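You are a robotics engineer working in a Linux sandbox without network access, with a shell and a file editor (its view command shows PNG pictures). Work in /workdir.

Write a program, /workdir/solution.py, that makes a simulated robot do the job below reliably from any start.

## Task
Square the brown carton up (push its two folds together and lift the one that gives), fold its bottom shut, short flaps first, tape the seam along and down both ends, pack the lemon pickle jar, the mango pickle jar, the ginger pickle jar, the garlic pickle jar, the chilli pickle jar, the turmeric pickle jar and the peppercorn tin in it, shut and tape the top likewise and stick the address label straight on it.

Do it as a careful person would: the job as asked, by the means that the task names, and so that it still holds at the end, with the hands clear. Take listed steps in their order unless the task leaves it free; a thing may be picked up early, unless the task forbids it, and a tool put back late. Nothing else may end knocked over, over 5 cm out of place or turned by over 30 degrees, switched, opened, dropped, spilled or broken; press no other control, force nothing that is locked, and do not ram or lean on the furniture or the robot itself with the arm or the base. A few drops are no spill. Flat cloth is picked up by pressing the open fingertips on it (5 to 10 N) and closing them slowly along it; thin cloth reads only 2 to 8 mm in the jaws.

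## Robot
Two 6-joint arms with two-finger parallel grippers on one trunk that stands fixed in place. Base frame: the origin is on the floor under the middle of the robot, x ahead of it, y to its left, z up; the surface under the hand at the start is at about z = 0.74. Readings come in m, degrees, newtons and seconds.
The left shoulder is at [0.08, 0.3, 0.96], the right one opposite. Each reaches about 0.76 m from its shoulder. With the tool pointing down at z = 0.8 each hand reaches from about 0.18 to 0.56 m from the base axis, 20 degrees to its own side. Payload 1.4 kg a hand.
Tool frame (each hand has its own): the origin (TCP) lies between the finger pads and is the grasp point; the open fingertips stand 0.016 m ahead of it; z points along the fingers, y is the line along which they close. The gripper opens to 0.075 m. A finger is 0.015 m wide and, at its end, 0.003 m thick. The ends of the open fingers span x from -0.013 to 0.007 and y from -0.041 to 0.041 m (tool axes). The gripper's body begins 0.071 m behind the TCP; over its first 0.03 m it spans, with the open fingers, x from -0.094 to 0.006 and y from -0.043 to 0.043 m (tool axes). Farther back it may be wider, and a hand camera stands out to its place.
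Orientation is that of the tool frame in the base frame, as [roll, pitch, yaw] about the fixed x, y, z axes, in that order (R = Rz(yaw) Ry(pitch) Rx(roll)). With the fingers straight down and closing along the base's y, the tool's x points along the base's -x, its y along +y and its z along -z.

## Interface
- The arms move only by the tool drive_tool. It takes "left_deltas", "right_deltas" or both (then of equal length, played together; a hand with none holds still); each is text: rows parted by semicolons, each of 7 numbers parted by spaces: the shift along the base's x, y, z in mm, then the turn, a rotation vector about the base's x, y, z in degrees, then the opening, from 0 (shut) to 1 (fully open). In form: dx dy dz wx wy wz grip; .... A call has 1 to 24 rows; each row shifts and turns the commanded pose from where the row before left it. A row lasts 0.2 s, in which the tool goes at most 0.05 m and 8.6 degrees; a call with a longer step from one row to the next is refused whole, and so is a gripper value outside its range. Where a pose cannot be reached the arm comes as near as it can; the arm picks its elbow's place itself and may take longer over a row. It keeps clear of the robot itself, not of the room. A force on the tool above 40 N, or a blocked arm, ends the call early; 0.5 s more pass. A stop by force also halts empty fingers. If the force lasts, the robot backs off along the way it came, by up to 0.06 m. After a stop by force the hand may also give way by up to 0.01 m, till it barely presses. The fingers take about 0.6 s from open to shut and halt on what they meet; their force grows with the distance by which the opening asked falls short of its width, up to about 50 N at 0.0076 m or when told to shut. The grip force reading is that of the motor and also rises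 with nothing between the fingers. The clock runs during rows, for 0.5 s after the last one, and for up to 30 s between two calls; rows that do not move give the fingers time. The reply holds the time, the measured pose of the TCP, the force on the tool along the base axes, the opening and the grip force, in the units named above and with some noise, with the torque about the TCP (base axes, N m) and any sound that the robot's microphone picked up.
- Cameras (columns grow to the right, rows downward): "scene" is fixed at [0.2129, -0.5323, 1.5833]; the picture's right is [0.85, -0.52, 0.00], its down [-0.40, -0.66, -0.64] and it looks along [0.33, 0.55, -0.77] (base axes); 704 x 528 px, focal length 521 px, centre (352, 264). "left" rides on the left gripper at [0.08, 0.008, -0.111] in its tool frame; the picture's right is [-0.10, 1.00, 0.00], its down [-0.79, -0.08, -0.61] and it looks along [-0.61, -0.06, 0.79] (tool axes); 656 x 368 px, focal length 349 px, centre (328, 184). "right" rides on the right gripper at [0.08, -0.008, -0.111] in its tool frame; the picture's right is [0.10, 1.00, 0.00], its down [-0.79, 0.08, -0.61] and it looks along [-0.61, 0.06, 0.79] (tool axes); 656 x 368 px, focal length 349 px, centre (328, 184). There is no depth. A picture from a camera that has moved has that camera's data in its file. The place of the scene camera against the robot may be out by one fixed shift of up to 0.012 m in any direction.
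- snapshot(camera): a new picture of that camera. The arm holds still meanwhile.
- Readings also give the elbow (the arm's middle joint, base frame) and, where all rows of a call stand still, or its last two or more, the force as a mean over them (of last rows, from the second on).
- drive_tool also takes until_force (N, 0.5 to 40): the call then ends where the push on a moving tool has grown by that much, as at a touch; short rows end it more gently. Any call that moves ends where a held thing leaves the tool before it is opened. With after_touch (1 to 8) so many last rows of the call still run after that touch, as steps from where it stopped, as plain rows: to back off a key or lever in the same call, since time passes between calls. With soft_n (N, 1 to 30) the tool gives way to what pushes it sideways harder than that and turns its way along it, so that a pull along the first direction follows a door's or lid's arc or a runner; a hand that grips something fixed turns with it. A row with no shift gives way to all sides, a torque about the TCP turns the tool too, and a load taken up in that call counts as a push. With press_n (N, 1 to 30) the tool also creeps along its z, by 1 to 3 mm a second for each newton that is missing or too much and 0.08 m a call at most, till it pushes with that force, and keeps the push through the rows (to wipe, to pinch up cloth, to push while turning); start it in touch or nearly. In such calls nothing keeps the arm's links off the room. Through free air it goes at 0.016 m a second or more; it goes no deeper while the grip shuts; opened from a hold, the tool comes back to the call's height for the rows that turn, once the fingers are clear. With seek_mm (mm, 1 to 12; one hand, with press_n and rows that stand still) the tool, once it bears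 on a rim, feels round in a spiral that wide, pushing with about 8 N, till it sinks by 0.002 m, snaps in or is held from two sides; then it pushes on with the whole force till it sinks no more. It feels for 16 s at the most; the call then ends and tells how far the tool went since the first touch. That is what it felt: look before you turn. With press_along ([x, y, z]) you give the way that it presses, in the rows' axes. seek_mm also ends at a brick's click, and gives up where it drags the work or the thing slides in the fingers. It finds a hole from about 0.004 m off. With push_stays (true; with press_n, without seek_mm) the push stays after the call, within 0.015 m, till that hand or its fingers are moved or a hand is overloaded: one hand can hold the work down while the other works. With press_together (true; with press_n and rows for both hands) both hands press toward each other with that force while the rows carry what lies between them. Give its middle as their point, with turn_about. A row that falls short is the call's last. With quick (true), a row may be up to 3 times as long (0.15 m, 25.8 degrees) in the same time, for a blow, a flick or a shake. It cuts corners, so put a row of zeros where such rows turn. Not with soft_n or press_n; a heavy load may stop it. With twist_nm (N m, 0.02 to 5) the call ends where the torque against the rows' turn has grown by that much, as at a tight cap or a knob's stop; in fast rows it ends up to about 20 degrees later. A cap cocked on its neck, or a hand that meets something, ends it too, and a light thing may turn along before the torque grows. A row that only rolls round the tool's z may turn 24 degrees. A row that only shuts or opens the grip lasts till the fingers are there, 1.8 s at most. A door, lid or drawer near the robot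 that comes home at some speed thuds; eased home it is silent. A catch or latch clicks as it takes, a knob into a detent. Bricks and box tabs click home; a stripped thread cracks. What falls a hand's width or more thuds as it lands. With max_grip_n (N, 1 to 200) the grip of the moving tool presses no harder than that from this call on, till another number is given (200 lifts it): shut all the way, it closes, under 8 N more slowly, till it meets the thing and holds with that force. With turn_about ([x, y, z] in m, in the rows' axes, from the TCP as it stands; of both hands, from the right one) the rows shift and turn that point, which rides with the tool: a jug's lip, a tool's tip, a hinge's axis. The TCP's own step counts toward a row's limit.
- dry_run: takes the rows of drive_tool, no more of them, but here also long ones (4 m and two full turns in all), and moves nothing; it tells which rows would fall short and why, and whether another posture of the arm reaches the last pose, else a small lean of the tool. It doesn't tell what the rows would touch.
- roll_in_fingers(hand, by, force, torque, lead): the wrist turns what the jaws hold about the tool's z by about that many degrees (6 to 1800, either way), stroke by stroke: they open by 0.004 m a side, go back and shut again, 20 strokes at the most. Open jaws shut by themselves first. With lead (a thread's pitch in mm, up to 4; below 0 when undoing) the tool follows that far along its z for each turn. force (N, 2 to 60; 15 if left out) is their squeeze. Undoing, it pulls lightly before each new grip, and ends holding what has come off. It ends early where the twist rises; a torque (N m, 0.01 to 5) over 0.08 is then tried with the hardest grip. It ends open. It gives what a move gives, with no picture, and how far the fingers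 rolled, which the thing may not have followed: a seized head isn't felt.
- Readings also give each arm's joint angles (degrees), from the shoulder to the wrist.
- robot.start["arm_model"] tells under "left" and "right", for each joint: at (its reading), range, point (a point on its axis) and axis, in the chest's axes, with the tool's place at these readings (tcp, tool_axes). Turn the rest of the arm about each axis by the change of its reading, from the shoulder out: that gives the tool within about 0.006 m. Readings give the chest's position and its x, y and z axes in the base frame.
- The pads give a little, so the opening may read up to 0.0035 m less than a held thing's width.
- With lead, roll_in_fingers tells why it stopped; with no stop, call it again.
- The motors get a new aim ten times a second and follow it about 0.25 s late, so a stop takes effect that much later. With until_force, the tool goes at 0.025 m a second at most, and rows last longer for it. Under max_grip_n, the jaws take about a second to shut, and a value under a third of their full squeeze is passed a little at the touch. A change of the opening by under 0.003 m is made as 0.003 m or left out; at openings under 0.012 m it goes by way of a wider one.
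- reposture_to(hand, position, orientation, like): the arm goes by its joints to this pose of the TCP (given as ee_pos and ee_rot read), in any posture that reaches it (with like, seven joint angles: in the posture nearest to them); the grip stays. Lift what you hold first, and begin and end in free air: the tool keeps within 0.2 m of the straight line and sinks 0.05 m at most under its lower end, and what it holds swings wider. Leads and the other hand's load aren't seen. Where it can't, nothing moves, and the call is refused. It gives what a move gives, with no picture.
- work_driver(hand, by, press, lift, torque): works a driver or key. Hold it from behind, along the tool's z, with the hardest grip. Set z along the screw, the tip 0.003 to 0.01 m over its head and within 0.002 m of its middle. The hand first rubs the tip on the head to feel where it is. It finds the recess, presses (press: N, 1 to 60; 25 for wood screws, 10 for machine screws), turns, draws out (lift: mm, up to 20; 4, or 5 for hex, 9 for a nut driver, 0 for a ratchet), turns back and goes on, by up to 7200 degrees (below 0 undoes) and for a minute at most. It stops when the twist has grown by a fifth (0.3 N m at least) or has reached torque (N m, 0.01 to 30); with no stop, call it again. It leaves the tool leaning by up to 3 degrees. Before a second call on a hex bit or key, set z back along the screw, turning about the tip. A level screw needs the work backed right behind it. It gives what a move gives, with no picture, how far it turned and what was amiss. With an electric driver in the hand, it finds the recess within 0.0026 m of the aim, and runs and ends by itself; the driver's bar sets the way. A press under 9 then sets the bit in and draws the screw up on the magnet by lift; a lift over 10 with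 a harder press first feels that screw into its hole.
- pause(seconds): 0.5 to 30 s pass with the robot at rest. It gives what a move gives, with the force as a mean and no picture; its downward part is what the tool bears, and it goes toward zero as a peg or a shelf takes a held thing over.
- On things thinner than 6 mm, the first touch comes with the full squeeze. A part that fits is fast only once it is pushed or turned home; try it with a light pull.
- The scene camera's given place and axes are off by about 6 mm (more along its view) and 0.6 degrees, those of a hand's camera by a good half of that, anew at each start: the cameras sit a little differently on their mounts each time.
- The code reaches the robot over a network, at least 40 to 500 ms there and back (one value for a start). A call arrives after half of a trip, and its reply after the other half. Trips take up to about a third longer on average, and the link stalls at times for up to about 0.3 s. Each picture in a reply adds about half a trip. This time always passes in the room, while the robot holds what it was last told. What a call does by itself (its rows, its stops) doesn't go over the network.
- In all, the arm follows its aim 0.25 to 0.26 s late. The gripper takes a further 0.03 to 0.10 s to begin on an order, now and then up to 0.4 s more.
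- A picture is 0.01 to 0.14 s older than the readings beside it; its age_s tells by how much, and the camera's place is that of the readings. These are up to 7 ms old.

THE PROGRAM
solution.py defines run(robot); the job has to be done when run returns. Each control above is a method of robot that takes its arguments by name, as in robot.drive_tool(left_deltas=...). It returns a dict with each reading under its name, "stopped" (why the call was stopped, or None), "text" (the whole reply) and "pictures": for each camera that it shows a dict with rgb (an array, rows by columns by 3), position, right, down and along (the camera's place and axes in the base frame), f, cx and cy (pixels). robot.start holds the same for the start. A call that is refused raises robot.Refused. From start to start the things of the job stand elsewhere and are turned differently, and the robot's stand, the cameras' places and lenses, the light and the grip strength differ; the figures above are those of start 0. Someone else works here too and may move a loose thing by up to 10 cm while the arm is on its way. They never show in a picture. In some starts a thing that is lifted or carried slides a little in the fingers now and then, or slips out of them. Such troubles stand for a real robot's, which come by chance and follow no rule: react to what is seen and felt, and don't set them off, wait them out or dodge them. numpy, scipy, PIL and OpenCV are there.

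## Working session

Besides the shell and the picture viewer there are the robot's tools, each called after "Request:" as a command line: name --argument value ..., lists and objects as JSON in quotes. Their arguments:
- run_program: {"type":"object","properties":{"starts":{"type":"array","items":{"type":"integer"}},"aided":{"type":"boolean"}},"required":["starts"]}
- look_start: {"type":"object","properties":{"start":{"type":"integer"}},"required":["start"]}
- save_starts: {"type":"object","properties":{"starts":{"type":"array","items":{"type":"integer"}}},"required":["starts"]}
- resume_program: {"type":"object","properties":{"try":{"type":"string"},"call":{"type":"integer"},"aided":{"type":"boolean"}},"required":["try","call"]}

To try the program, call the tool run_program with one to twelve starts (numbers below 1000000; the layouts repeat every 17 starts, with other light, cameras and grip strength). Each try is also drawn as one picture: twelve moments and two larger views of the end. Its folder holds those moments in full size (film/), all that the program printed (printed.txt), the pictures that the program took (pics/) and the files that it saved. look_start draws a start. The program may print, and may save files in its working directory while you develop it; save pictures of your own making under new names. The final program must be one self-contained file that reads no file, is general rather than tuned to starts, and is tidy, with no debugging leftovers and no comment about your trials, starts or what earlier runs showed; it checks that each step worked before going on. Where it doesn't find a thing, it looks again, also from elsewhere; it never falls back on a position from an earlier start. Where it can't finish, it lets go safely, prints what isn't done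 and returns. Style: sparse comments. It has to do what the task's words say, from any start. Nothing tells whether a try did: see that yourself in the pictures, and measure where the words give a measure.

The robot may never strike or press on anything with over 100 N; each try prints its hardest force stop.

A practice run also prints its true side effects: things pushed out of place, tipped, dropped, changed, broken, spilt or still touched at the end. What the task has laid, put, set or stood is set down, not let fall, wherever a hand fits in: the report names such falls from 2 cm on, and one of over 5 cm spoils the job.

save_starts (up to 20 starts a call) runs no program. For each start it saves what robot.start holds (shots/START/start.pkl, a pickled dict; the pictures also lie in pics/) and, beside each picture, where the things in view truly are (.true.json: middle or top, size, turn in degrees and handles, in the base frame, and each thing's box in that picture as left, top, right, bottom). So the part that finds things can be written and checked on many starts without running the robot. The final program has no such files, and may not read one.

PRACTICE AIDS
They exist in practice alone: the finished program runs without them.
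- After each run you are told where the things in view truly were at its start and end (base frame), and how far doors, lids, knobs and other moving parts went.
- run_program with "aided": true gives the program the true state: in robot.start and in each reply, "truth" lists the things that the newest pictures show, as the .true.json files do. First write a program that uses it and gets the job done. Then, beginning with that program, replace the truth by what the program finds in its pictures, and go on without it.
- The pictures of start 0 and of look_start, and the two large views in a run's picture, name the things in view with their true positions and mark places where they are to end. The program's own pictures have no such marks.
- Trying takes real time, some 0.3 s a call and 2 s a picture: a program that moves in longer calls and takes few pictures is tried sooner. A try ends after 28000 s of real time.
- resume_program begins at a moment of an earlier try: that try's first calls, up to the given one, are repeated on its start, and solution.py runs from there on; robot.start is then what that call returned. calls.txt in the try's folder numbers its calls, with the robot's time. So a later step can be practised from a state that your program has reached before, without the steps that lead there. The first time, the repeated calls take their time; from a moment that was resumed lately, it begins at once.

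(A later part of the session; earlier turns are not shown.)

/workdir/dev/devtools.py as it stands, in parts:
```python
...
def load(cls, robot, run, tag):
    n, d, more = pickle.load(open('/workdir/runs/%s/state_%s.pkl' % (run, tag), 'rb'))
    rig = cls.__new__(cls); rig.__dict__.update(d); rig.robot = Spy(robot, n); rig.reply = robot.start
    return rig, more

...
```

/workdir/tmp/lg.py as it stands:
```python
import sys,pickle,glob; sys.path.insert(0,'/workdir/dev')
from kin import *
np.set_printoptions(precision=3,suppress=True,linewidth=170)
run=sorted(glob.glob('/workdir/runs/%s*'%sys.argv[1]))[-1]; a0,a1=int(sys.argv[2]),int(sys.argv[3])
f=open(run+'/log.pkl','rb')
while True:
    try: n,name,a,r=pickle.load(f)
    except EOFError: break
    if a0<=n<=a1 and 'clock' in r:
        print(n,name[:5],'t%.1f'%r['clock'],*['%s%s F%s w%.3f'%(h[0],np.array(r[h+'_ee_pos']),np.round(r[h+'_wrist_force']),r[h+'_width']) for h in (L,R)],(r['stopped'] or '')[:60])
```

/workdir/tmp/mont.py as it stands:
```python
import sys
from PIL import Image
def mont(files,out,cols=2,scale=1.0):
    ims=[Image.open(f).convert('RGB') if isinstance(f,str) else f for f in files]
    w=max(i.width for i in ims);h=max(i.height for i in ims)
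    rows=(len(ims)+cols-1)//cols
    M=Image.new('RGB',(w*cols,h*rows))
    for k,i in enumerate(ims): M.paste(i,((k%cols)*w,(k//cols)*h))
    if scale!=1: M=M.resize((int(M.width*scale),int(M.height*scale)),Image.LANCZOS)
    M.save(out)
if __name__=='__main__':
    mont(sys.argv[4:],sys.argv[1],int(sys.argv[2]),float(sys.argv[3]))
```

```bash
cd /workdir; for r in 015 016 019 029 030; do echo "#### $r"; cat runs/${r}_start6/solution.py; done
```

```text
#### 015
import sys; sys.path.insert(0,'/workdir/dev')
from motion import *
from devtools import *
def run(robot):
    g=Rig(Spy(robot))
    g.place(L,g.pose[L]); g.place(R,g.pose[R])
    for (a,b) in (((0.376,0.186),(0.30,0.50)),):
        p=Pose((*a,0.795),down(0)); q=Pose((*b,0.797),down(20))
        g.swing({L:p.shifted((0,0,0.1))},grip={L:1}); g.go({L:p},speed=0.12,rest=1); show(g,'jar',[L]); g.jaws({L:0},max_grip_n=20); show(g,'held',[L])
        g.go({L:[p.shifted((0,0,0.12)),q.shifted((0,0,0.12))]},rest=2); show(g,'carry',[L]); g.go({L:q},speed=0.1,rest=1); g.jaws({L:1},max_grip_n=200); g.go({L:q.shifted((0,0,0.12))})
    rr=rot(X,25)@down(); tipr=vec(-0.003,-0.0375,0.016)
    atr=lambda p: Pose(vec(*p)-rr@tipr,rr)
    x=0.43
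    rl=rot(X,-35)@down()
    g.swing({L:tip_pose((x,0.155,0.86),rl),R:atr((x,-0.26,0.86))},grip={L:0,R:1})
    g.go({L:tip_pose((x,0.155,0.735),rl),R:atr((x,-0.26,0.735))},speed=0.1,rest=2); show(g,'touch')
    p={L:g.pose[L],R:g.pose[R]}
    p[L].p[1]=tip_pose((x,0.142,0.74),rl).p[1]; p[R].p[1]=atr((x,-0.236,0.74)).p[1]
    tipl=p[L]@vec(-0.003,0,0.016)
    def at(th,F,lean):
        t=math.radians(th)
        d=unit(vec(0,0.22+0.16*math.cos(t),-0.16*math.sin(t)))
        pl=p[L].turned(rot(X,35-lean),tipl)
        pr=p[R].shifted((0,0.16*(1-math.cos(t)),0.16*math.sin(t)))
        return loaded(L,pl,(0,-F*d[1],-3)),loaded(R,pr,F*d)
    def arc(a,b,F,la,lb):
        n=max(2,int(abs(b-a)/4))
        w=[at(a+(b-a)*(i+1)/n,F,la+(lb-la)*(i+1)/n) for i in range(n)]
        g.go({L:[x[0] for x in w],R:[x[1] for x in w]},rest=3,speed=0.08); show(g,'th%d F%d'%(b,F)); g.look(L); print(cart(g.robot)[:120])
    arc(0,0,3,35,35); arc(0,0,12,35,35)
    save(g,'touch',p=p)
    arc(0,10,12,35,35); g.look(R); arc(10,10,18,35,35); g.look(R)
    arc(10,30,12,35,35); g.look('scene')
    save(g,'30',p=p)
#### 016
import sys; sys.path.insert(0,'/workdir/dev')
from motion import *
from devtools import *
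def run(robot):
    g,m=load(Rig,robot,'015_start6','30'); p=m['p']
    tipl=p[L]@vec(-0.003,0,0.016)
    def at(th,F,lean):
        t=math.radians(th)
        d=unit(vec(0,0.22+0.16*math.cos(t),-0.16*math.sin(t)))
        pl=p[L].turned(rot(X,35-lean),tipl)
        pr=p[R].shifted((0,0.16*(1-math.cos(t)),0.16*math.sin(t)))
        return loaded(L,pl,(0,-F*d[1],-3)),loaded(R,pr,F*d)
    def arc(a,b,F,la,lb):
        n=max(2,int(abs(b-a)/4))
        w=[at(a+(b-a)*(i+1)/n,F,la+(lb-la)*(i+1)/n) for i in range(n)]
        g.go({L:[x[0] for x in w],R:[x[1] for x in w]},rest=3,speed=0.08); show(g,'th%d F%d'%(b,F)); g.look(L); print(cart(g.robot)[:120])
    arc(30,45,8,35,35); g.look(R)
    arc(45,60,5,35,40); g.look(R)
    arc(60,80,4,40,45); g.look(R); g.look('scene')
    save(g,'80',p=p)
    arc(80,105,4,45,50); g.look(R); g.look('scene')
    save(g,'105',p=p)
    arc(105,80,0,50,50); arc(80,55,0,50,50); g.look('scene')
    g.call('pause',seconds=5); g.look(L); print('released',cart(g.robot)[:170])
#### 019
import sys; sys.path.insert(0,'/workdir/dev')
from motion import *
from devtools import *
def run(robot):
    g,m=load(Rig,robot,'016_start6','80'); p=m['p']
    tipr=p[R]@vec(-0.003,-0.0375,0.016)
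    def at(th,lean,press):
        t=math.radians(th); r=0.16
        return p[R].turned(rot(Y,-25*(25-lean)/20)@rot(X,lean-25),tipr).shifted((0,r*(1-math.cos(t)),r*math.sin(t)-press))
    def arc(a,b,la,lb,press):
        n=max(2,int(abs(b-a)/4))
        g.go({R:[at(a+(b-a)*(i+1)/n,la+(lb-la)*(i+1)/n,press) for i in range(n)]},rest=2,speed=0.12); show(g,'th%d'%b,[R]); ang(g,'th%d'%b)
    arc(80,100,25,5,0.006); g.look(R)
    g.go({L:[g.aim[L].shifted((0,0.03,0.12)),g.aim[L].shifted((-0.05,0.12,0.22))]})
    ang(g,'left off')
    save(g,'100',p=p)
    arc(100,125,5,5,0.006); arc(125,145,5,5,0.004); g.look(R)
    save(g,'145',p=p)
    arc(145,100,5,5,-0.005)
    g.go({R:g.aim[R].shifted((0,-0.1,0.04))}); ang(g,'free')
    g.call('pause',seconds=10); ang(g,'rest')
#### 029
import sys; sys.path.insert(0,'/workdir/dev')
from job import *
from devtools import *
def run(robot):
    g=Job(Spy(robot,61))
    g.place(L,g.pose[L]); g.place(R,tip_pose(vec(0.3,-0.45,0.9),down(0,10)))
    bx(g,'start'); f=true_box(g.robot)
    tube=Pose(f.p,rot(Z,bearing(f.r[:,2])))
    g.blocks={'box':(tube,vec(0.13,0.115,0.085))}
    spot=Pose((0.42,-0.0,0.916),rot(Z,115))
    a,b,c=tipped(tube,spot,bend=22)
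    print([round(ik(L,p)[1]) for p in [a]+b+c])
    back=a.shifted(vec(-0.05,-0.05,0.005))
    g.travel({L:back},grip={L:0.9}); bx(g,'back')
    g.go({L:a},speed=0.1,rest=1); bx(g,'at')
    g.go({L:b[0]},grip={L:0},speed=0.03,rest=2); bx(g,'shut')
    g.go({L:b[1:]},speed=0.12,turn=25,rest=1); bx(g,'up')
    g.go({L:c},speed=0.08,turn=25,rest=1); bx(g,'down'); save(g,'down')
    g.jaws({L:0.4}); g.go({L:c[-1].shifted(-0.06*c[-1].r[:,2])}); bx(g,'free'); save(g,'up')
    box=rim_now(g); print(box)
    g.blocks={'box':(box,vec(0.115,0.085,0.085))}
    A=(-30,-10,10,25,40,70,100,125,140); P={}
    for h in (L,R):
        out=X*SIDE[h]
        steps=[(flap_frame(box,out,a)@vec(0,0.06,0.008),panels(box,(max(a,0),max(a,0),0,0))+[beyond(box.p,box.r@-out)]) for a in A]
        P[h]=choose(h,steps)
        P[h]=[loaded(h,p,-flap_frame(box,out,a).r[:,2]*np.clip(a*0.06,0,2.5)) for p,a in zip(P[h],A)]
    g.travel({h:P[h][0].shifted(box.r@X*SIDE[h]*0.02) for h in P},grip={L:0,R:0}); bx(g,'far')
    save(g,'far')
    for k,a in enumerate(A):
        g.go({h:P[h][k] for h in P},speed=0.08,rest=1); bx(g,'fold %d'%a); print('   F',np.round(g.force[L],1),np.round(g.force[R],1),[np.round((g.pose[h].p-g.aim[h].p)*1000) for h in P])
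    save(g,'in')
    g.go({h:P[h][3].shifted(Z*0.01) for h in (L,R)},speed=0.1); bx(g,'free'); bx(g,'free'); save(g,'short')
#### 030
import sys; sys.path.insert(0,'/workdir/dev')
from job import *
from devtools import *
def run(robot):
    g,_=load(Job,robot,'029_start6','up')
    show(g); print(g.aim[L])
    box=rim_now(g); print(box); bx(g,'start')
    p=g.aim[L]; g.go({L:p.shifted(-0.03*p.r[:,2]+0.05*Z)},speed=0.1); bx(g,'clear')
    g.blocks={'box':(box,vec(0.115,0.085,0.085))}
    A=(-30,-10,10,25,40,70,100,125,140); P={}
    for h in (L,R):
        out=X*SIDE[h]
        steps=[(flap_frame(box,out,a)@vec(0,0.06,0.008),panels(box,(max(a,0),max(a,0),0,0))+[beyond(box.p,box.r@-out)]) for a in A]
        P[h]=choose(h,steps); print([describe(box,p) for p in P[h]])
        P[h]=[loaded(h,p,-flap_frame(box,out,a).r[:,2]*np.clip(a*0.06,0,2.5)) for p,a in zip(P[h],A)]
    g.jaws({L:0,R:0})
    for h in P:
        g.travel({h:P[h][0].shifted(box.r@X*SIDE[h]*0.02)}); bx(g,'far')
    save(g,'far')
    for k,a in enumerate(A):
        g.go({h:P[h][k] for h in P},speed=0.08,rest=1); bx(g,'fold %d'%a); print('   F',np.round(g.force[L],1),np.round(g.force[R],1),[np.round((g.pose[h].p-g.aim[h].p)*1000) for h in P])
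    save(g,'in')
    g.go({h:P[h][3].shifted(Z*0.01) for h in (L,R)},speed=0.1); bx(g,'free'); bx(g,'free'); save(g,'short')
```

```bash
cd /workdir; for r in 036 040 042 045 055; do echo "#### $r"; cat runs/${r}_start6/solution.py; done
```

```text
#### 036
import sys; sys.path.insert(0,'/workdir/dev')
from job import *
from devtools import *
def run(robot):
    g,_=load(Job,robot,'035_start6','moved')
    box=rim_now(g); g.blocks={'box':(box,vec(0.115,0.085,0.085))}
    P={}
    A=((60,0.07,30),(90,0.06,28),(110,0.06,26),(135,0.054,20),(163,0.05,13))
    for h in (L,R):
        out=X*SIDE[h]
        P[h]=[loaded(h,eased(h,tip_pose(flap_frame(box,out,a)@vec(0,r,0.005),down(bearing(box.r@-out),ln)),14),-flap_frame(box,out,a).r[:,2]*np.clip((a-80)*0.08,0,6)) for a,r,ln in A]
        print([round(ik(h,p)[1]) for p in P[h]])
    g.blocks={'a%d'%i:b for i,b in enumerate(panels(box,(90,90,0,0)))}
    for h in P: g.travel({h:P[h][0]},grip={h:0})
    for k in range(3):
        g.go({h:P[h][1:] for h in P},speed=0.1,rest=1+8*(k==1)); bx(g,'in')
        g.go({h:P[h][-2::-1] for h in P},speed=0.15); bx(g,'free')
    save(g,'short')
    box=rim_now(g)
    flaps={}; seam=bearing(box.r[:,0])
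    for h,axes in ((L,hand_axes(seam+155,55,0)),(R,down(seam-78,36))):
        out=-Y*SIDE[h]; along=np.sign(flap_frame(box,out,0).r[:,0]@box.r[:,0])*0.02
        flaps[h]=(out,lambda a,along=along:vec(along,0.064,0.005),lambda a,axes=axes:axes)
        g.travel({h:eased(h,tip_pose(flap_frame(box,out,0)@vec(along,0.064,0.03),axes),14)})
    bx(g,'far'); save(g,'far')
    def rep(aim,now,push):
        bx(g,'fold %d'%aim); print('    ',[(round(now[h]),round(push[h],1),np.round(box.inv()@g.tip(h),3)[1:].tolist(),np.round(box.r.T@g.force[h])[1:].tolist()) for h in (L,R)])
    print(g.fold(box,flaps,-14,90,lambda a:np.interp(a,(0,12,90),(0,8,6)),report=rep))
    save(g,'in')
    g.go({h:[eased(h,tip_pose(flap_frame(box,o,a)@s(a),x(a)),14) for a in (70,45,25)] for h,(o,s,x) in flaps.items()},speed=0.1); bx(g,'free'); save(g,'long')
#### 040
import sys; sys.path.insert(0,'/workdir/dev')
from job import *
from devtools import *
def run(robot):
    g,_=load(Job,robot,'036_start6','far')
    box=rim_now(g)
    flaps={}; seam=bearing(box.r[:,0])
    for h,axes in ((L,hand_axes(seam+150,55,0)),(R,down(seam-78,48))):
        out=-Y*SIDE[h]; along=np.sign(flap_frame(box,out,0).r[:,0]@box.r[:,0])*0.02
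        flaps[h]=(out,along,lambda a,axes=axes:axes)
    def on(h,a,r,off=0.004,F=0):
        o,s,x=flaps[h]; n=flap_frame(box,o,a).r[:,2]
        return loaded(h,eased(h,tip_pose(flap_frame(box,o,a)@vec(s,r,off),x(a)),14),-F*unit(n+0.5*Z))
    g.go({h:on(h,0,0.068,0.02) for h in flaps},speed=0.1,rest=1)
    def rep(aim,now,push):
        print('    ',round(aim),[(round(now[h]),round(push[h],1)) for h in (L,R)])
    print(g.fold(box,flaps,60,lambda a:np.interp(a,(0,12,90),(0,9,8)),report=rep)); bx(g,'sym')
    keep=dict(g.aim)
    for h in (R,L):
        g.go({h:[on(h,72,0.06,F=9),on(h,90,0.056,F=11)]},speed=0.06,rest=5); bx(g,'shut')
        g.go({h:on(h,58,0.062,F=3)},speed=0.08)
    g.go({h:[on(h,58,0.062,F=1),on(h,40,0.066,0.01),on(h,10,0.09,0.01)] for h in flaps},speed=0.1); bx(g,'free')
    box=rim_now(g); seam=bearing(box.r[:,0]); g.blocks={'a%d'%i:b for i,b in enumerate(panels(box,(90,90,48,48)))}
    G=Pose((0.34,-0.387,0.769)); N=grasp(0.015,0,0,deep=0.008)
    g.travel({R:(G@N).shifted((0,0,0.08))},grip={R:1})
    hold=tip_pose(box@vec(0.075,0,0.002),down(seam+180,30))
    g.travel({L:hold.shifted(0.08*Z)},grip={L:1}); bx(g,'over'); save(g,'over',box=box); print(box.inv()@g.tip(L)); g.look(L)
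    hold=hold.shifted((g.aim[L].p-g.pose[L].p)*(1,1,0))
    g.go({L:[hold.shifted(0.035*Z),loaded(L,hold.shifted(0.015*Z),-8*Z),loaded(L,hold,-18*Z)]},speed=0.05,rest=2); bx(g,'hold'); print(box.inv()@g.tip(L)); g.look(L)
    save(g,'hold',box=box)
    g.go({R:G@N},rest=2); g.jaws({R:0})
    G2=Pose((0.40,-0.45,0.769),rot(Z,55))
    g.go({R:[(G@N).shifted((0,0,0.03)),(G2@N).shifted((0,0,0.03))]},speed=0.12,rest=1)
    g.go({R:[(G2@N).shifted((0,0,0.003))]},speed=0.06,rest=2)
    g.jaws({R:0.7}); g.go({R:(G2@N).shifted((0,0,0.07))})
    V=grasp(0.05,20,1,deep=0.008)
    g.swing({R:(G2@V).shifted((0,0,0.07))}); g.look('scene'); t=g.robot.seen.get('red tape gun')
    G2=Pose(t['handles'][0],rot(Z,t['yaw']))
    g.go({R:G2@V},rest=2); g.jaws({R:0}); show(g,'shut',[R])
    g.go({R:(G2@V).shifted((0,0,0.16))},speed=0.1,rest=1)
    box=rim_now(g); seam=bearing(box.r[:,0])
    T=gun_command(gun_at(box@vec(-0.17,0,-0.04),seam,0))
    g.swing({R:[T.shifted(vec(0,-0.06,0.04)),T]}); gs(g,'upright',box,(R,'scene'))
    save(g,'upright',box=box)
#### 042
import sys; sys.path.insert(0,'/workdir/dev')
from job import *
from devtools import *
def run(robot):
    g,m=load(Job,robot,'040_start6','hold')
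    g.call('pause',seconds=0.5); show(g,'0',[L])
    g.go({L:g.aim[L]},rest=1); show(g,'still',[L])
    g.go({L:g.aim[L]},grip={L:0.6},rest=3); show(g,'narrow',[L]); bx(g,'hold')
    G=Pose((0.34,-0.387,0.769)); N=grasp(0.015,0,0,deep=0.008)
    g.go({R:G@N},rest=2); g.jaws({R:0})
    G2=Pose((0.40,-0.45,0.769),rot(Z,55))
    g.go({R:[(G@N).shifted((0,0,0.03)),(G2@N).shifted((0,0,0.03))]},speed=0.12,rest=1)
    g.go({R:[(G2@N).shifted((0,0,0.003))]},speed=0.06,rest=2)
    g.jaws({R:0.7}); g.go({R:(G2@N).shifted((0,0,0.07))})
    V=grasp(0.05,20,1,deep=0.008)
    g.swing({R:(G2@V).shifted((0,0,0.07))}); g.look('scene'); t=g.robot.seen.get('red tape gun'); print(t['handles'],t['yaw'])
    G2=Pose(t['handles'][0],rot(Z,t['yaw']))
    g.go({R:G2@V},rest=2); g.jaws({R:0}); show(g,'shut',[R]); g.look(R)
    g.go({R:(G2@V).shifted((0,0,0.16))},speed=0.1,rest=1); show(g,'lift')
    box=rim_now(g); seam=bearing(box.r[:,0])
    T=gun_command(gun_at(box@vec(-0.17,0,-0.04),seam,0))
    g.swing({R:[T.shifted(vec(0,-0.06,0.04)),T]}); gs(g,'upright',box); show(g,'up')
    save(g,'upright',box=box)
#### 045
import sys; sys.path.insert(0,'/workdir/dev')
from job import *
from devtools import *
def run(robot):
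    g,m=load(Job,robot,'043_start6','off'); box=m['box']; seam=bearing(box.r[:,0])
    bias=vec(0,-0.005,0)
    def roller(): return box.inv()@(g.pose[R]@HOLD.inv()@ROLLER)
    def at(x,z,beta,F=(0,0,0),speed=0.05,tag='',cams=(),rest=0):
        g.go({R:gun_command(gun_at(box@(vec(x,0,z)+bias),seam,beta),box.r@vec(*F))},speed=speed,turn=25,rest=rest)
        bias[1]-=0.6*roller()[1]
        gs(g,tag,box,cams); return roller()
    at(-0.136,-0.04,3,(5,0,0),tag='touch')
    at(-0.136,-0.012,3,(5,0,1),tag='wall')
    z=-0.012
    for k in range(10):
        z+=0.005; p=at(-0.136,z,3,(4,0,1),tag='climb')
        if p[0]>-0.127: break
    p=at(-0.125,0.016,0,(0,0,-5),tag='press',cams=('scene',))
    at(-0.09,0.017,-5,(0,0,-5),tag='top')
    at(-0.05,0.017,-10,(0,0,-5),tag='top',cams=('scene',))
    save(g,'top',box=box)
    side=tip_pose(box@vec(0.03,-0.058,0.004),hand_axes(seam+148,55,0))
    g.go({L:g.pose[L].shifted(0.03*Z)},speed=0.15); bx(g,'released')
    g.go({L:side.shifted(0.025*Z)},grip={L:0}); g.go({L:loaded(L,side,-15*Z)},speed=0.08); bx(g,'side'); print(box.inv()@g.tip(L))
    at(-0.01,0.017,-25,(0,0,-5),tag='top')
    at(0.03,0.017,-40,(0,0,-5),tag='top',cams=('scene',))
    at(0.07,0.017,-55,(0,0,-5),tag='top',cams=('scene',L))
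    save(g,'end',box=box,bias=bias)
#### 055
import sys; sys.path.insert(0,'/workdir/dev')
from job import *
from devtools import *
def run(robot):
    g,m=load(Job,robot,'050_start6','end'); box=m['box']; bias=m['bias']; seam=bearing(box.r[:,0])
    def roller(): return box.inv()@(g.pose[R]@HOLD.inv()@ROLLER)
    def at(x,z,beta,F=(0,0,0),speed=0.05,tag='',cams=(),rest=0):
        g.go({R:gun_command(gun_at(box@(vec(x,0,z)+bias),seam,beta),box.r@vec(*F))},speed=speed,turn=25,rest=rest)
        bias[1]-=0.3*roller()[1]
        if tag: gs(g,tag,box,cams)
        return roller()
    side=tip_pose(box@vec(0.06,-0.058,0.004),hand_axes(seam+120,64,0)); g.go({L:loaded(L,side,-18*Z)},speed=0.08)
    x,_,top=roller()
    for k in range(8):
        x+=0.008; p=at(x,top,-50,(2,0,-5),tag='edge')
        if p[2]<top-0.006: break
    for k in range(4):
        p=at(max(p[0],0.128)+0.004*k,-0.01,-50,(0,0,-1),tag='corner')
        if p[2]<0: break
    p=at(0.1225,-0.008,-50,(-5,0,0),tag='touch'); xb=p[0]
    at(xb,-0.008,-50,(-6,0,0),tag='wall')
    at(xb,-0.05,-50,(-6,0,-2),tag='wall',cams=('scene',))
    at(xb,-0.05,-34,(-5,0,0),tag='cut'); at(0.15,-0.045,-35)
    g.go({L:g.pose[L].shifted((0.0,0.08,0.05))}); at(0.15,0.06,-25,speed=0.1); at(0,0.08,-25,speed=0.15)
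    G2=Pose((0.40,-0.45,0.769),rot(Z,55)); V=grasp(0.05,20,1,deep=0.003)
    T=gun_command(gun_at(box@vec(-0.2,0.05,0.05),seam,0))
    g.swing({R:[T,(G2@V).shifted((0,0,0.16))]}); g.go({R:(G2@V).shifted((0,0,0.03))},speed=0.1); g.go({R:(G2@V).shifted((0,0,0.003))},speed=0.05,rest=2)
    g.jaws({R:0.7}); g.go({R:(G2@V).shifted((0,0,0.1))}); box=rim_now(g); seam=bearing(box.r[:,0])
    g.blocks={'box':(box.shifted(-0.088*Z),vec(0.11,0.08,0.088))}
    g.travel({L:tip_pose(box@vec(0.15,0,-0.01),down(seam+180,15))},grip={L:1}); g.look(L)
    save(g,'taped',box=box)
```

View /workdir/start0/pics/000_scene.png

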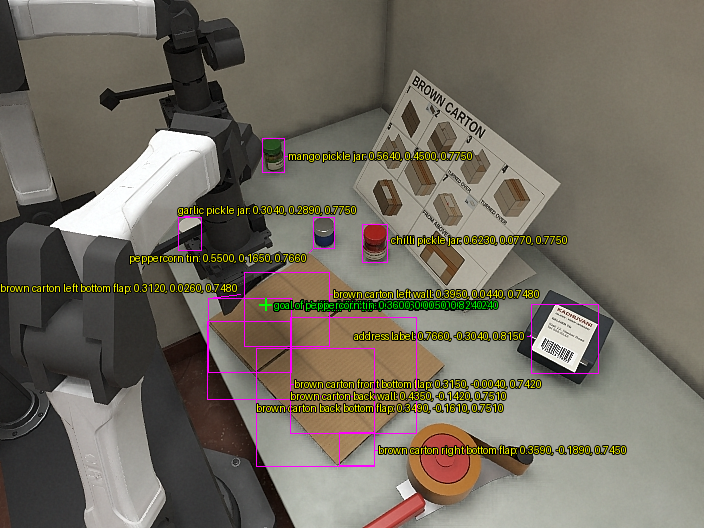

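```bash
cd /workdir; ls tmp | head -80; cat tmp/m.sh; ls runs/067_start6/pics | head -50; cat runs/067_start6/printed.txt | cut -c1-200 | head -40
```

```text
__pycache__
a.png
a1.py
a2.py
a3.py
a4.py
a5.py
b.png
c.png
c1.py
chk1.py
chk2.py
d.png
lay.py
lg.py
m.png
m.sh
mont.py
o2
p.sh
scan1.py
search1.py
search2.py
t.py
#!/bin/bash
# usage: m.sh run cols scale idx...  (idx = indices into sorted pics excluding 000_)
run=$(ls -d /workdir/runs/$1*); cols=$2; sc=$3; shift 3
python - "$run" "$cols" "$sc" "$@" <<'P'
import sys,glob
sys.path.insert(0,'/workdir/tmp')
from mont import mont
run=sys.argv[1]
fs=sorted(f for f in glob.glob(run+'/pics/*.png') if '/000_' not in f)
sel=[fs[int(i)] for i in sys.argv[4:] if -len(fs)<=int(i)<len(fs)] or fs
print(len(fs),[f.split('/')[-1] for f in sel])
mont(sel,'/workdir/tmp/m.png',int(sys.argv[2]),float(sys.argv[3]))
P
371_scene.json
371_scene.png
372_scene.json
372_scene.png
381_scene.json
381_scene.png
387_left.json
387_left.png
393_left.json
393_left.png
395_left.json
395_left.png
396_scene.json
396_scene.png
399_left.json
399_left.png
400_scene.json
400_scene.png
406_left.json
406_left.png
413_left.json
413_left.png
415_left.json
415_left.png
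419_left.json
419_left.png
420_scene.json
420_scene.png
427_left.json
427_left.png
434_left.json
434_left.png
436_left.json
436_left.png
440_left.json
440_left.png
441_scene.json
441_scene.png
450_left.json
450_left.png
[0.373  0.0375 0.838 ] 138.65222278030635
lemon score 1.00 w0.0465 jar-tcp [-8.  0. 24.]
  hover [-2. -5.] 1 tcp [ 1. -1. -0.]
  placed [26. -4.] 2 z cmd 0.755 true 0.000->0.785 box [0.3995 0.016 ] 136.2
garlic score 1.00 w0.0462 jar-tcp [-1.  1. 31.]
  hover [-10.   5.] 7 tcp [-0. -0. -2.]
  placed [9. 4.] 0 z cmd 0.754 true 0.789->0.782 box [0.416  0.0095] 132.2
chilli score 0.81 w0.0465 jar-tcp [ 1.  3. 29.]
  [355 drive_tool] stopped in row 3 (left hand): the held thing left the tool; the commanded pose is now the measured one 
  hover [  71. -284.] 0 tcp [-1.  1.  0.]
  placed [  71. -284.] 0 z cmd 0.761 true 0.775->0.775 box [0.416  0.0095] 132.2
ginger lean 0.9299999999999999 -0.8191520442889919 0.0
  moved [ 0.137  0.127 -0.035]
Traceback (most recent call last):
  File "solution.py", line 26, in run
    s,pose=ways[0]; at=g.take(L,pose); del g.blocks['it']; c,_=truth(name)
           ~~~~^^^
IndexError: list index out of range
```

```bash
cd /workdir; cat > tmp/t.py <<'E'
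import pickle,sys
import numpy as np
f=open('runs/067_start6/log.pkl','rb')
while True:
    try: n,name,a,r=pickle.load(f)
    except EOFError: break
    if name=='snapshot':
        s={t['name']:t for t in r.get('truth',[])}
        print(n,a['camera'],' '.join('%s=%s'%(k.split()[2][0]+k.split()[3][0],t['now']) for k,t in sorted(s.items()) if 'top flap' in k), s.get('brown carton',{}).get('centre'))
E
python tmp/t.py; tmp/m.sh 067 3 0.62 4 5 6 9 10 11; python - <<'E'
import sys,pickle,numpy as np
for s in range(17):
    d=pickle.load(open('/workdir/shots/%d/start.pkl'%s,'rb'))
    p=d['pictures']['scene']
    print(s,np.round(p['position'],2),np.round(p['along'],2),round(p['f']),np.round(d['left_ee_pos'],2),np.round(d['right_ee_pos'],2))
E
```

```text
300 scene bt=0.5 ft=1.2 lt=0.9 rt=1.2 [0.424, -0.139, 0.79]
309 scene bt=0.5 ft=1.1 lt=0.9 rt=-1.0 [0.319, -0.024, 0.79]
315 left bt=0.6 rt=1.4 [0.343, -0.043, 0.79]
321 left bt=0.6 ft=1.0 lt=0.9 rt=1.4 [0.343, -0.043, 0.79]
323 left bt=0.6 ft=1.0 rt=1.4 [0.343, -0.043, 0.79]
324 scene bt=0.6 ft=1.0 rt=1.4 [0.343, -0.043, 0.79]
327 left bt=0.6 ft=1.0 lt=0.9 rt=1.4 [0.343, -0.043, 0.79]
328 scene bt=0.6 ft=1.0 lt=0.9 rt=1.4 [0.343, -0.043, 0.79]
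334 left bt=0.6 [0.343, -0.043, 0.79]
341 left bt=0.6 ft=1.0 lt=0.2 [0.343, -0.043, 0.79]
343 left bt=0.6 lt=-3.5 [0.349, -0.039, 0.791]
346 left bt=0.6 ft=1.0 lt=-1.4 rt=1.3 [0.355, -0.045, 0.79]
347 scene bt=0.6 ft=1.0 lt=-1.4 rt=1.3 [0.355, -0.045, 0.79]
354 left bt=0.6 [0.355, -0.045, 0.79]
361 left bt=0.6 ft=1.0 lt=-1.4 rt=1.3 [0.355, -0.045, 0.79]
363 left bt=0.6 ft=1.0 [0.355, -0.045, 0.79]
366 left bt=0.6 ft=1.0 lt=-1.4 rt=1.3 [0.355, -0.045, 0.79]
367 scene bt=0.6 ft=1.0 lt=-1.4 rt=1.3 [0.355, -0.045, 0.79]
376 left bt=0.6 rt=1.3 [0.355, -0.045, 0.79]
20 ['393_left.png', '395_left.png', '396_scene.png', '406_left.png', '413_left.png', '415_left.png']
0 [ 0.21 -0.53  1.58] [ 0.33  0.55 -0.77] 521 [0.33 0.3  0.98] [ 0.27 -0.04  0.98]
1 [ 0.25 -0.83  1.37] [ 0.22  0.8  -0.55] 725 [0.29 0.16 0.98] [ 0.27 -0.07  1.  ]
2 [ 0.09 -0.66  1.45] [ 0.42  0.58 -0.7 ] 709 [0.3  0.15 0.98] [ 0.27 -0.07  1.02]
3 [0.2  0.01 1.79] [ 0.2  -0.02 -0.98] 575 [0.31 0.24 0.98] [ 0.27 -0.04  0.98]
4 [ 0.2  -0.55  1.61] [ 0.33  0.47 -0.82] 634 [0.29 0.17 1.02] [ 0.27 -0.05  0.98]
5 [-0.42 -1.47  2.23] [ 0.39  0.66 -0.64] 725 [0.27 0.19 1.02] [ 0.27 -0.03  0.98]
6 [ 0.21 -0.6   1.47] [ 0.32  0.64 -0.7 ] 644 [0.29 0.27 0.98] [ 0.27 -0.04  0.98]
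7 [ 0.16 -0.73  1.5 ] [ 0.22  0.7  -0.68] 580 [0.34 0.24 1.  ] [ 0.27 -0.06  0.98]
8 [ 0.06 -1.01  1.59] [ 0.25  0.76 -0.6 ] 725 [0.33 0.29 1.02] [ 0.27 -0.04  0.98]
9 [ 0.13 -0.64  1.37] [ 0.4  0.7 -0.6] 662 [0.31 0.25 0.98] [ 0.26 -0.08  0.98]
10 [ 0.04 -0.52  1.54] [ 0.47  0.5  -0.73] 611 [0.28 0.18 1.02] [ 0.27 -0.07  0.98]
11 [ 0.07 -0.85  1.07] [ 0.45  0.87 -0.21] 725 [0.3  0.26 0.98] [ 0.29 -0.42  0.98]
12 [ 0.31 -0.62  1.55] [ 0.2   0.62 -0.76] 546 [0.3  0.15 0.98] [ 0.26 -0.07  0.98]
13 [ 0.22 -0.59  1.45] [ 0.39  0.63 -0.67] 580 [0.34 0.25 0.98] [ 0.27 -0.04  0.98]
14 [ 0.01 -0.68  1.23] [ 0.48  0.76 -0.43] 612 [0.27 0.29 1.01] [ 0.27 -0.02  0.98]
15 [ 0.04 -0.71  1.85] [ 0.29  0.57 -0.77] 725 [0.29 0.27 1.03] [ 0.27 -0.01  0.98]
16 [ 0.34 -0.52  1.57] [ 0.17  0.6  -0.79] 596 [0.29 0.17 1.03] [ 0.27 -0.03  0.98]
```

View /workdir/tmp/m.png

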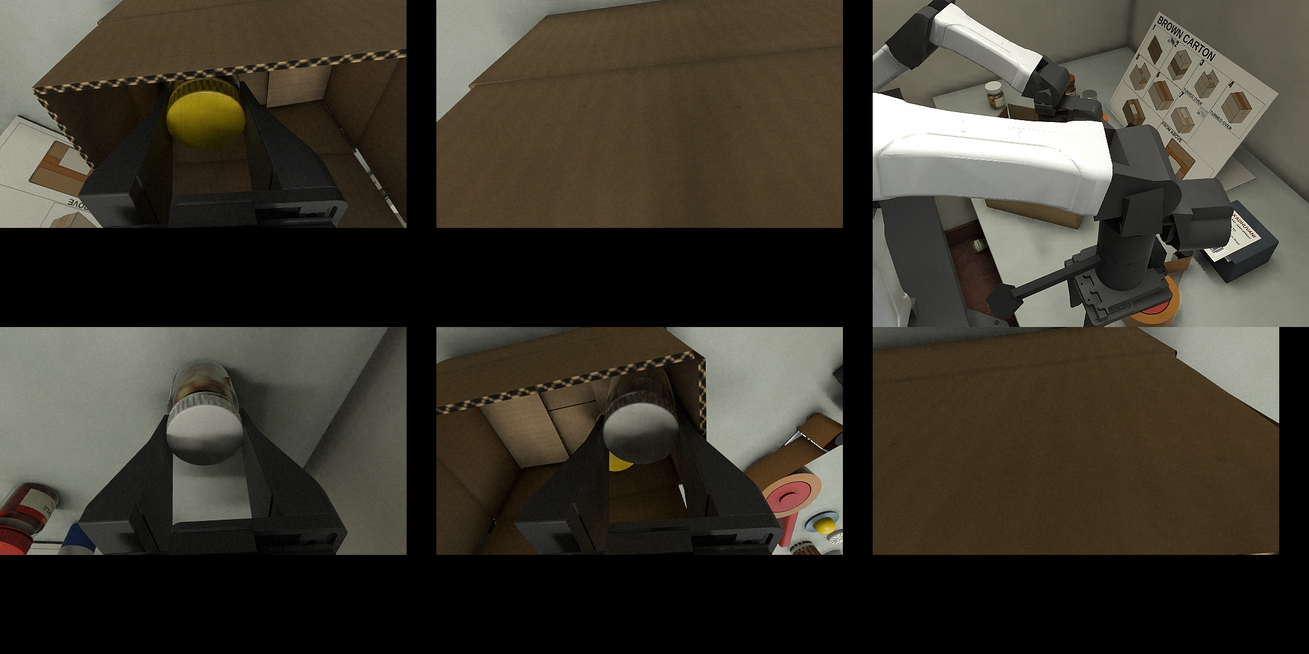

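```bash
cd /workdir; tmp/m.sh 067 3 0.62 14 15 16 18 19; python tmp/lg.py 067 348 376 | cut -c1-175 | grep -v snapshot | head -30
```

```text
20 ['427_left.png', '434_left.png', '436_left.png', '441_scene.png', '450_left.png']
348 drive t528.7 l[0.557 0.207 1.046] F[ 9. -2.  4.] w0.075 r[ 0.3   -0.4    0.979] F[ 2.  0. -0.] w0.037 
349 drive t530.6 l[0.565 0.218 0.861] F[-4. -0.  0.] w0.075 r[ 0.3   -0.4    0.979] F[ 1. -1.  0.] w0.037 
350 drive t531.6 l[0.565 0.219 0.861] F[-2.  0.  1.] w0.075 r[ 0.3   -0.4    0.979] F[ 1. -1.  0.] w0.037 
351 drive t532.6 l[0.564 0.219 0.853] F[-5.  0.  0.] w0.075 r[ 0.3   -0.4    0.979] F[ 2. -0.  0.] w0.037 
352 drive t534.0 l[0.567 0.219 0.807] F[-2. -1.  0.] w0.075 r[ 0.3   -0.4    0.979] F[ 0. -1. -0.] w0.037 
353 drive t536.1 l[0.563 0.22  0.805] F[-9. -0.  2.] w0.046 r[ 0.3   -0.4    0.979] F[ 1. -1. -0.] w0.037 
355 drive t538.6 l[0.535 0.224 0.882] F[ 5. -0.  1.] w0.017 r[ 0.3   -0.4    0.979] F[ 0. -0. -1.] w0.037 stopped in row 3 (left hand): the held thing left the tool; 
356 drive t541.6 l[0.391 0.002 1.008] F[ 3. -1.  2.] w0.000 r[ 0.3   -0.4    0.979] F[ 0. -0.  0.] w0.037 
357 drive t543.0 l[ 0.401 -0.013  0.927] F[-3.  3. -1.] w0.000 r[ 0.3   -0.4    0.979] F[ 1.  0. -1.] w0.037 
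358 drive t544.2 l[ 0.39  -0.025  0.895] F[ 6. -4.  1.] w0.000 r[ 0.3   -0.4    0.979] F[-0. -0.  0.] w0.037 
359 drive t545.2 l[ 0.39  -0.024  0.895] F[-3.  3. -2.] w0.000 r[ 0.3   -0.4    0.979] F[ 0. -0. -0.] w0.037 
360 drive t546.2 l[ 0.391 -0.025  0.897] F[-3.  3. -2.] w0.000 r[ 0.3   -0.4    0.979] F[ 1. -0.  0.] w0.037 
362 drive t549.0 l[ 0.393 -0.027  0.826] F[-0. -0.  1.] w0.000 r[ 0.3   -0.4    0.979] F[1. 0. 1.] w0.037 
364 drive t550.6 l[ 0.392 -0.026  0.825] F[-0. -1.  1.] w0.012 r[ 0.3   -0.4    0.979] F[-0.  0. -1.] w0.037 
365 drive t552.6 l[ 0.395 -0.01   0.936] F[-3.  3. -2.] w0.012 r[ 0.3   -0.4    0.979] F[-0.  0. -1.] w0.037 
368 drive t558.3 l[0.604 0.341 0.847] F[ 2. -1.  2.] w0.075 r[ 0.3   -0.4    0.979] F[ 0.  1. -1.] w0.037 
369 drive t559.3 l[0.604 0.341 0.847] F[1. 0. 1.] w0.075 r[ 0.3   -0.4    0.979] F[-0.  0. -0.] w0.037 
370 drive t560.2 l[0.604 0.342 0.845] F[-1.  0.  2.] w0.075 r[ 0.3   -0.4    0.979] F[ 0.  0. -0.] w0.037 
371 drive t561.6 l[0.611 0.343 0.802] F[-1.  0.  2.] w0.075 r[ 0.3   -0.4    0.979] F[-0. -1.  1.] w0.037 
372 drive t565.4 l[0.61  0.344 0.801] F[-1. -2.  0.] w0.000 r[ 0.3   -0.4    0.979] F[ 0. -0. -0.] w0.037 
373 drive t568.0 l[0.502 0.29  0.798] F[0. 0. 2.] w0.000 r[ 0.3   -0.4    0.979] F[0. 1. 0.] w0.037 
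374 drive t569.6 l[0.502 0.29  0.798] F[-0.  1.  0.] w0.075 r[ 0.3   -0.4    0.979] F[-1.  0.  0.] w0.037 
375 drive t570.8 l[0.489 0.291 0.834] F[-1.  0. -4.] w0.075 r[ 0.3   -0.4    0.979] F[ 0.  1. -0.] w0.037 
```

View /workdir/tmp/m.png

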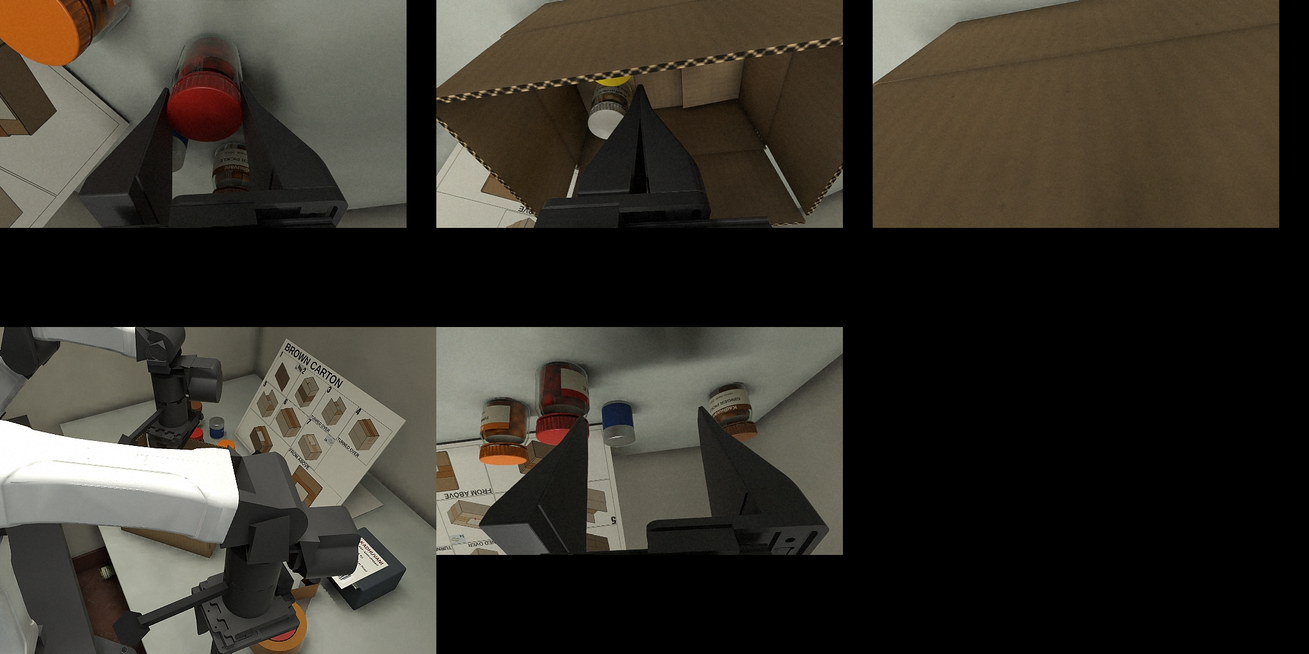

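```bash
cd /workdir; cat > tmp/t.py <<'E'
import pickle,sys
import numpy as np
last={}
for run in ('066','067'):
  f=open('runs/%s_start6/log.pkl'%run,'rb')
  while True:
    try: n,name,a,r=pickle.load(f)
    except EOFError: break
    if name=='snapshot':
        for t in r.get('truth',[]):
            if 'jar' in t['name'] or 'tin' in t['name']:
                if t['name'] not in last or np.abs(np.array(last[t['name']][1])-t['centre']).max()>0.003:
                    print(run,n,t['name'],t['centre'],t['tilt'],'prev seen',last.get(t['name'],[0])[0])
                last[t['name']]=(n,t['centre'])
E
python tmp/t.py
```

```text
066 274 lemon pickle jar [0.26, 0.24, 0.775] 0 prev seen 0
066 274 mango pickle jar [0.23, 0.473, 0.025] 90 prev seen 0
066 274 ginger pickle jar [0.609, 0.344, 0.775] 0 prev seen 0
066 274 garlic pickle jar [0.402, 0.403, 0.775] 0 prev seen 0
066 274 chilli pickle jar [0.565, 0.22, 0.775] 0 prev seen 0
066 274 turmeric pickle jar [0.604, 0.131, 0.775] 0 prev seen 0
066 274 peppercorn tin [0.643, 0.263, 0.766] 0 prev seen 0
067 321 lemon pickle jar [0.405, -0.038, 0.865] 1 prev seen 315
067 327 lemon pickle jar [0.407, -0.042, 0.785] 2 prev seen 321
067 341 garlic pickle jar [0.484, -0.015, 0.866] 7 prev seen 334
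067 343 garlic pickle jar [0.482, -0.009, 0.789] 3 prev seen 341
067 346 lemon pickle jar [0.417, -0.046, 0.782] 0 prev seen 341
067 346 garlic pickle jar [0.486, -0.012, 0.782] 0 prev seen 343
067 361 chilli pickle jar [0.554, 0.219, 0.775] 0 prev seen 354
067 366 lemon pickle jar [0.421, -0.051, 0.782] 0 prev seen 361
067 376 ginger pickle jar [0.637, 0.417, 0.775] 0 prev seen 367
```

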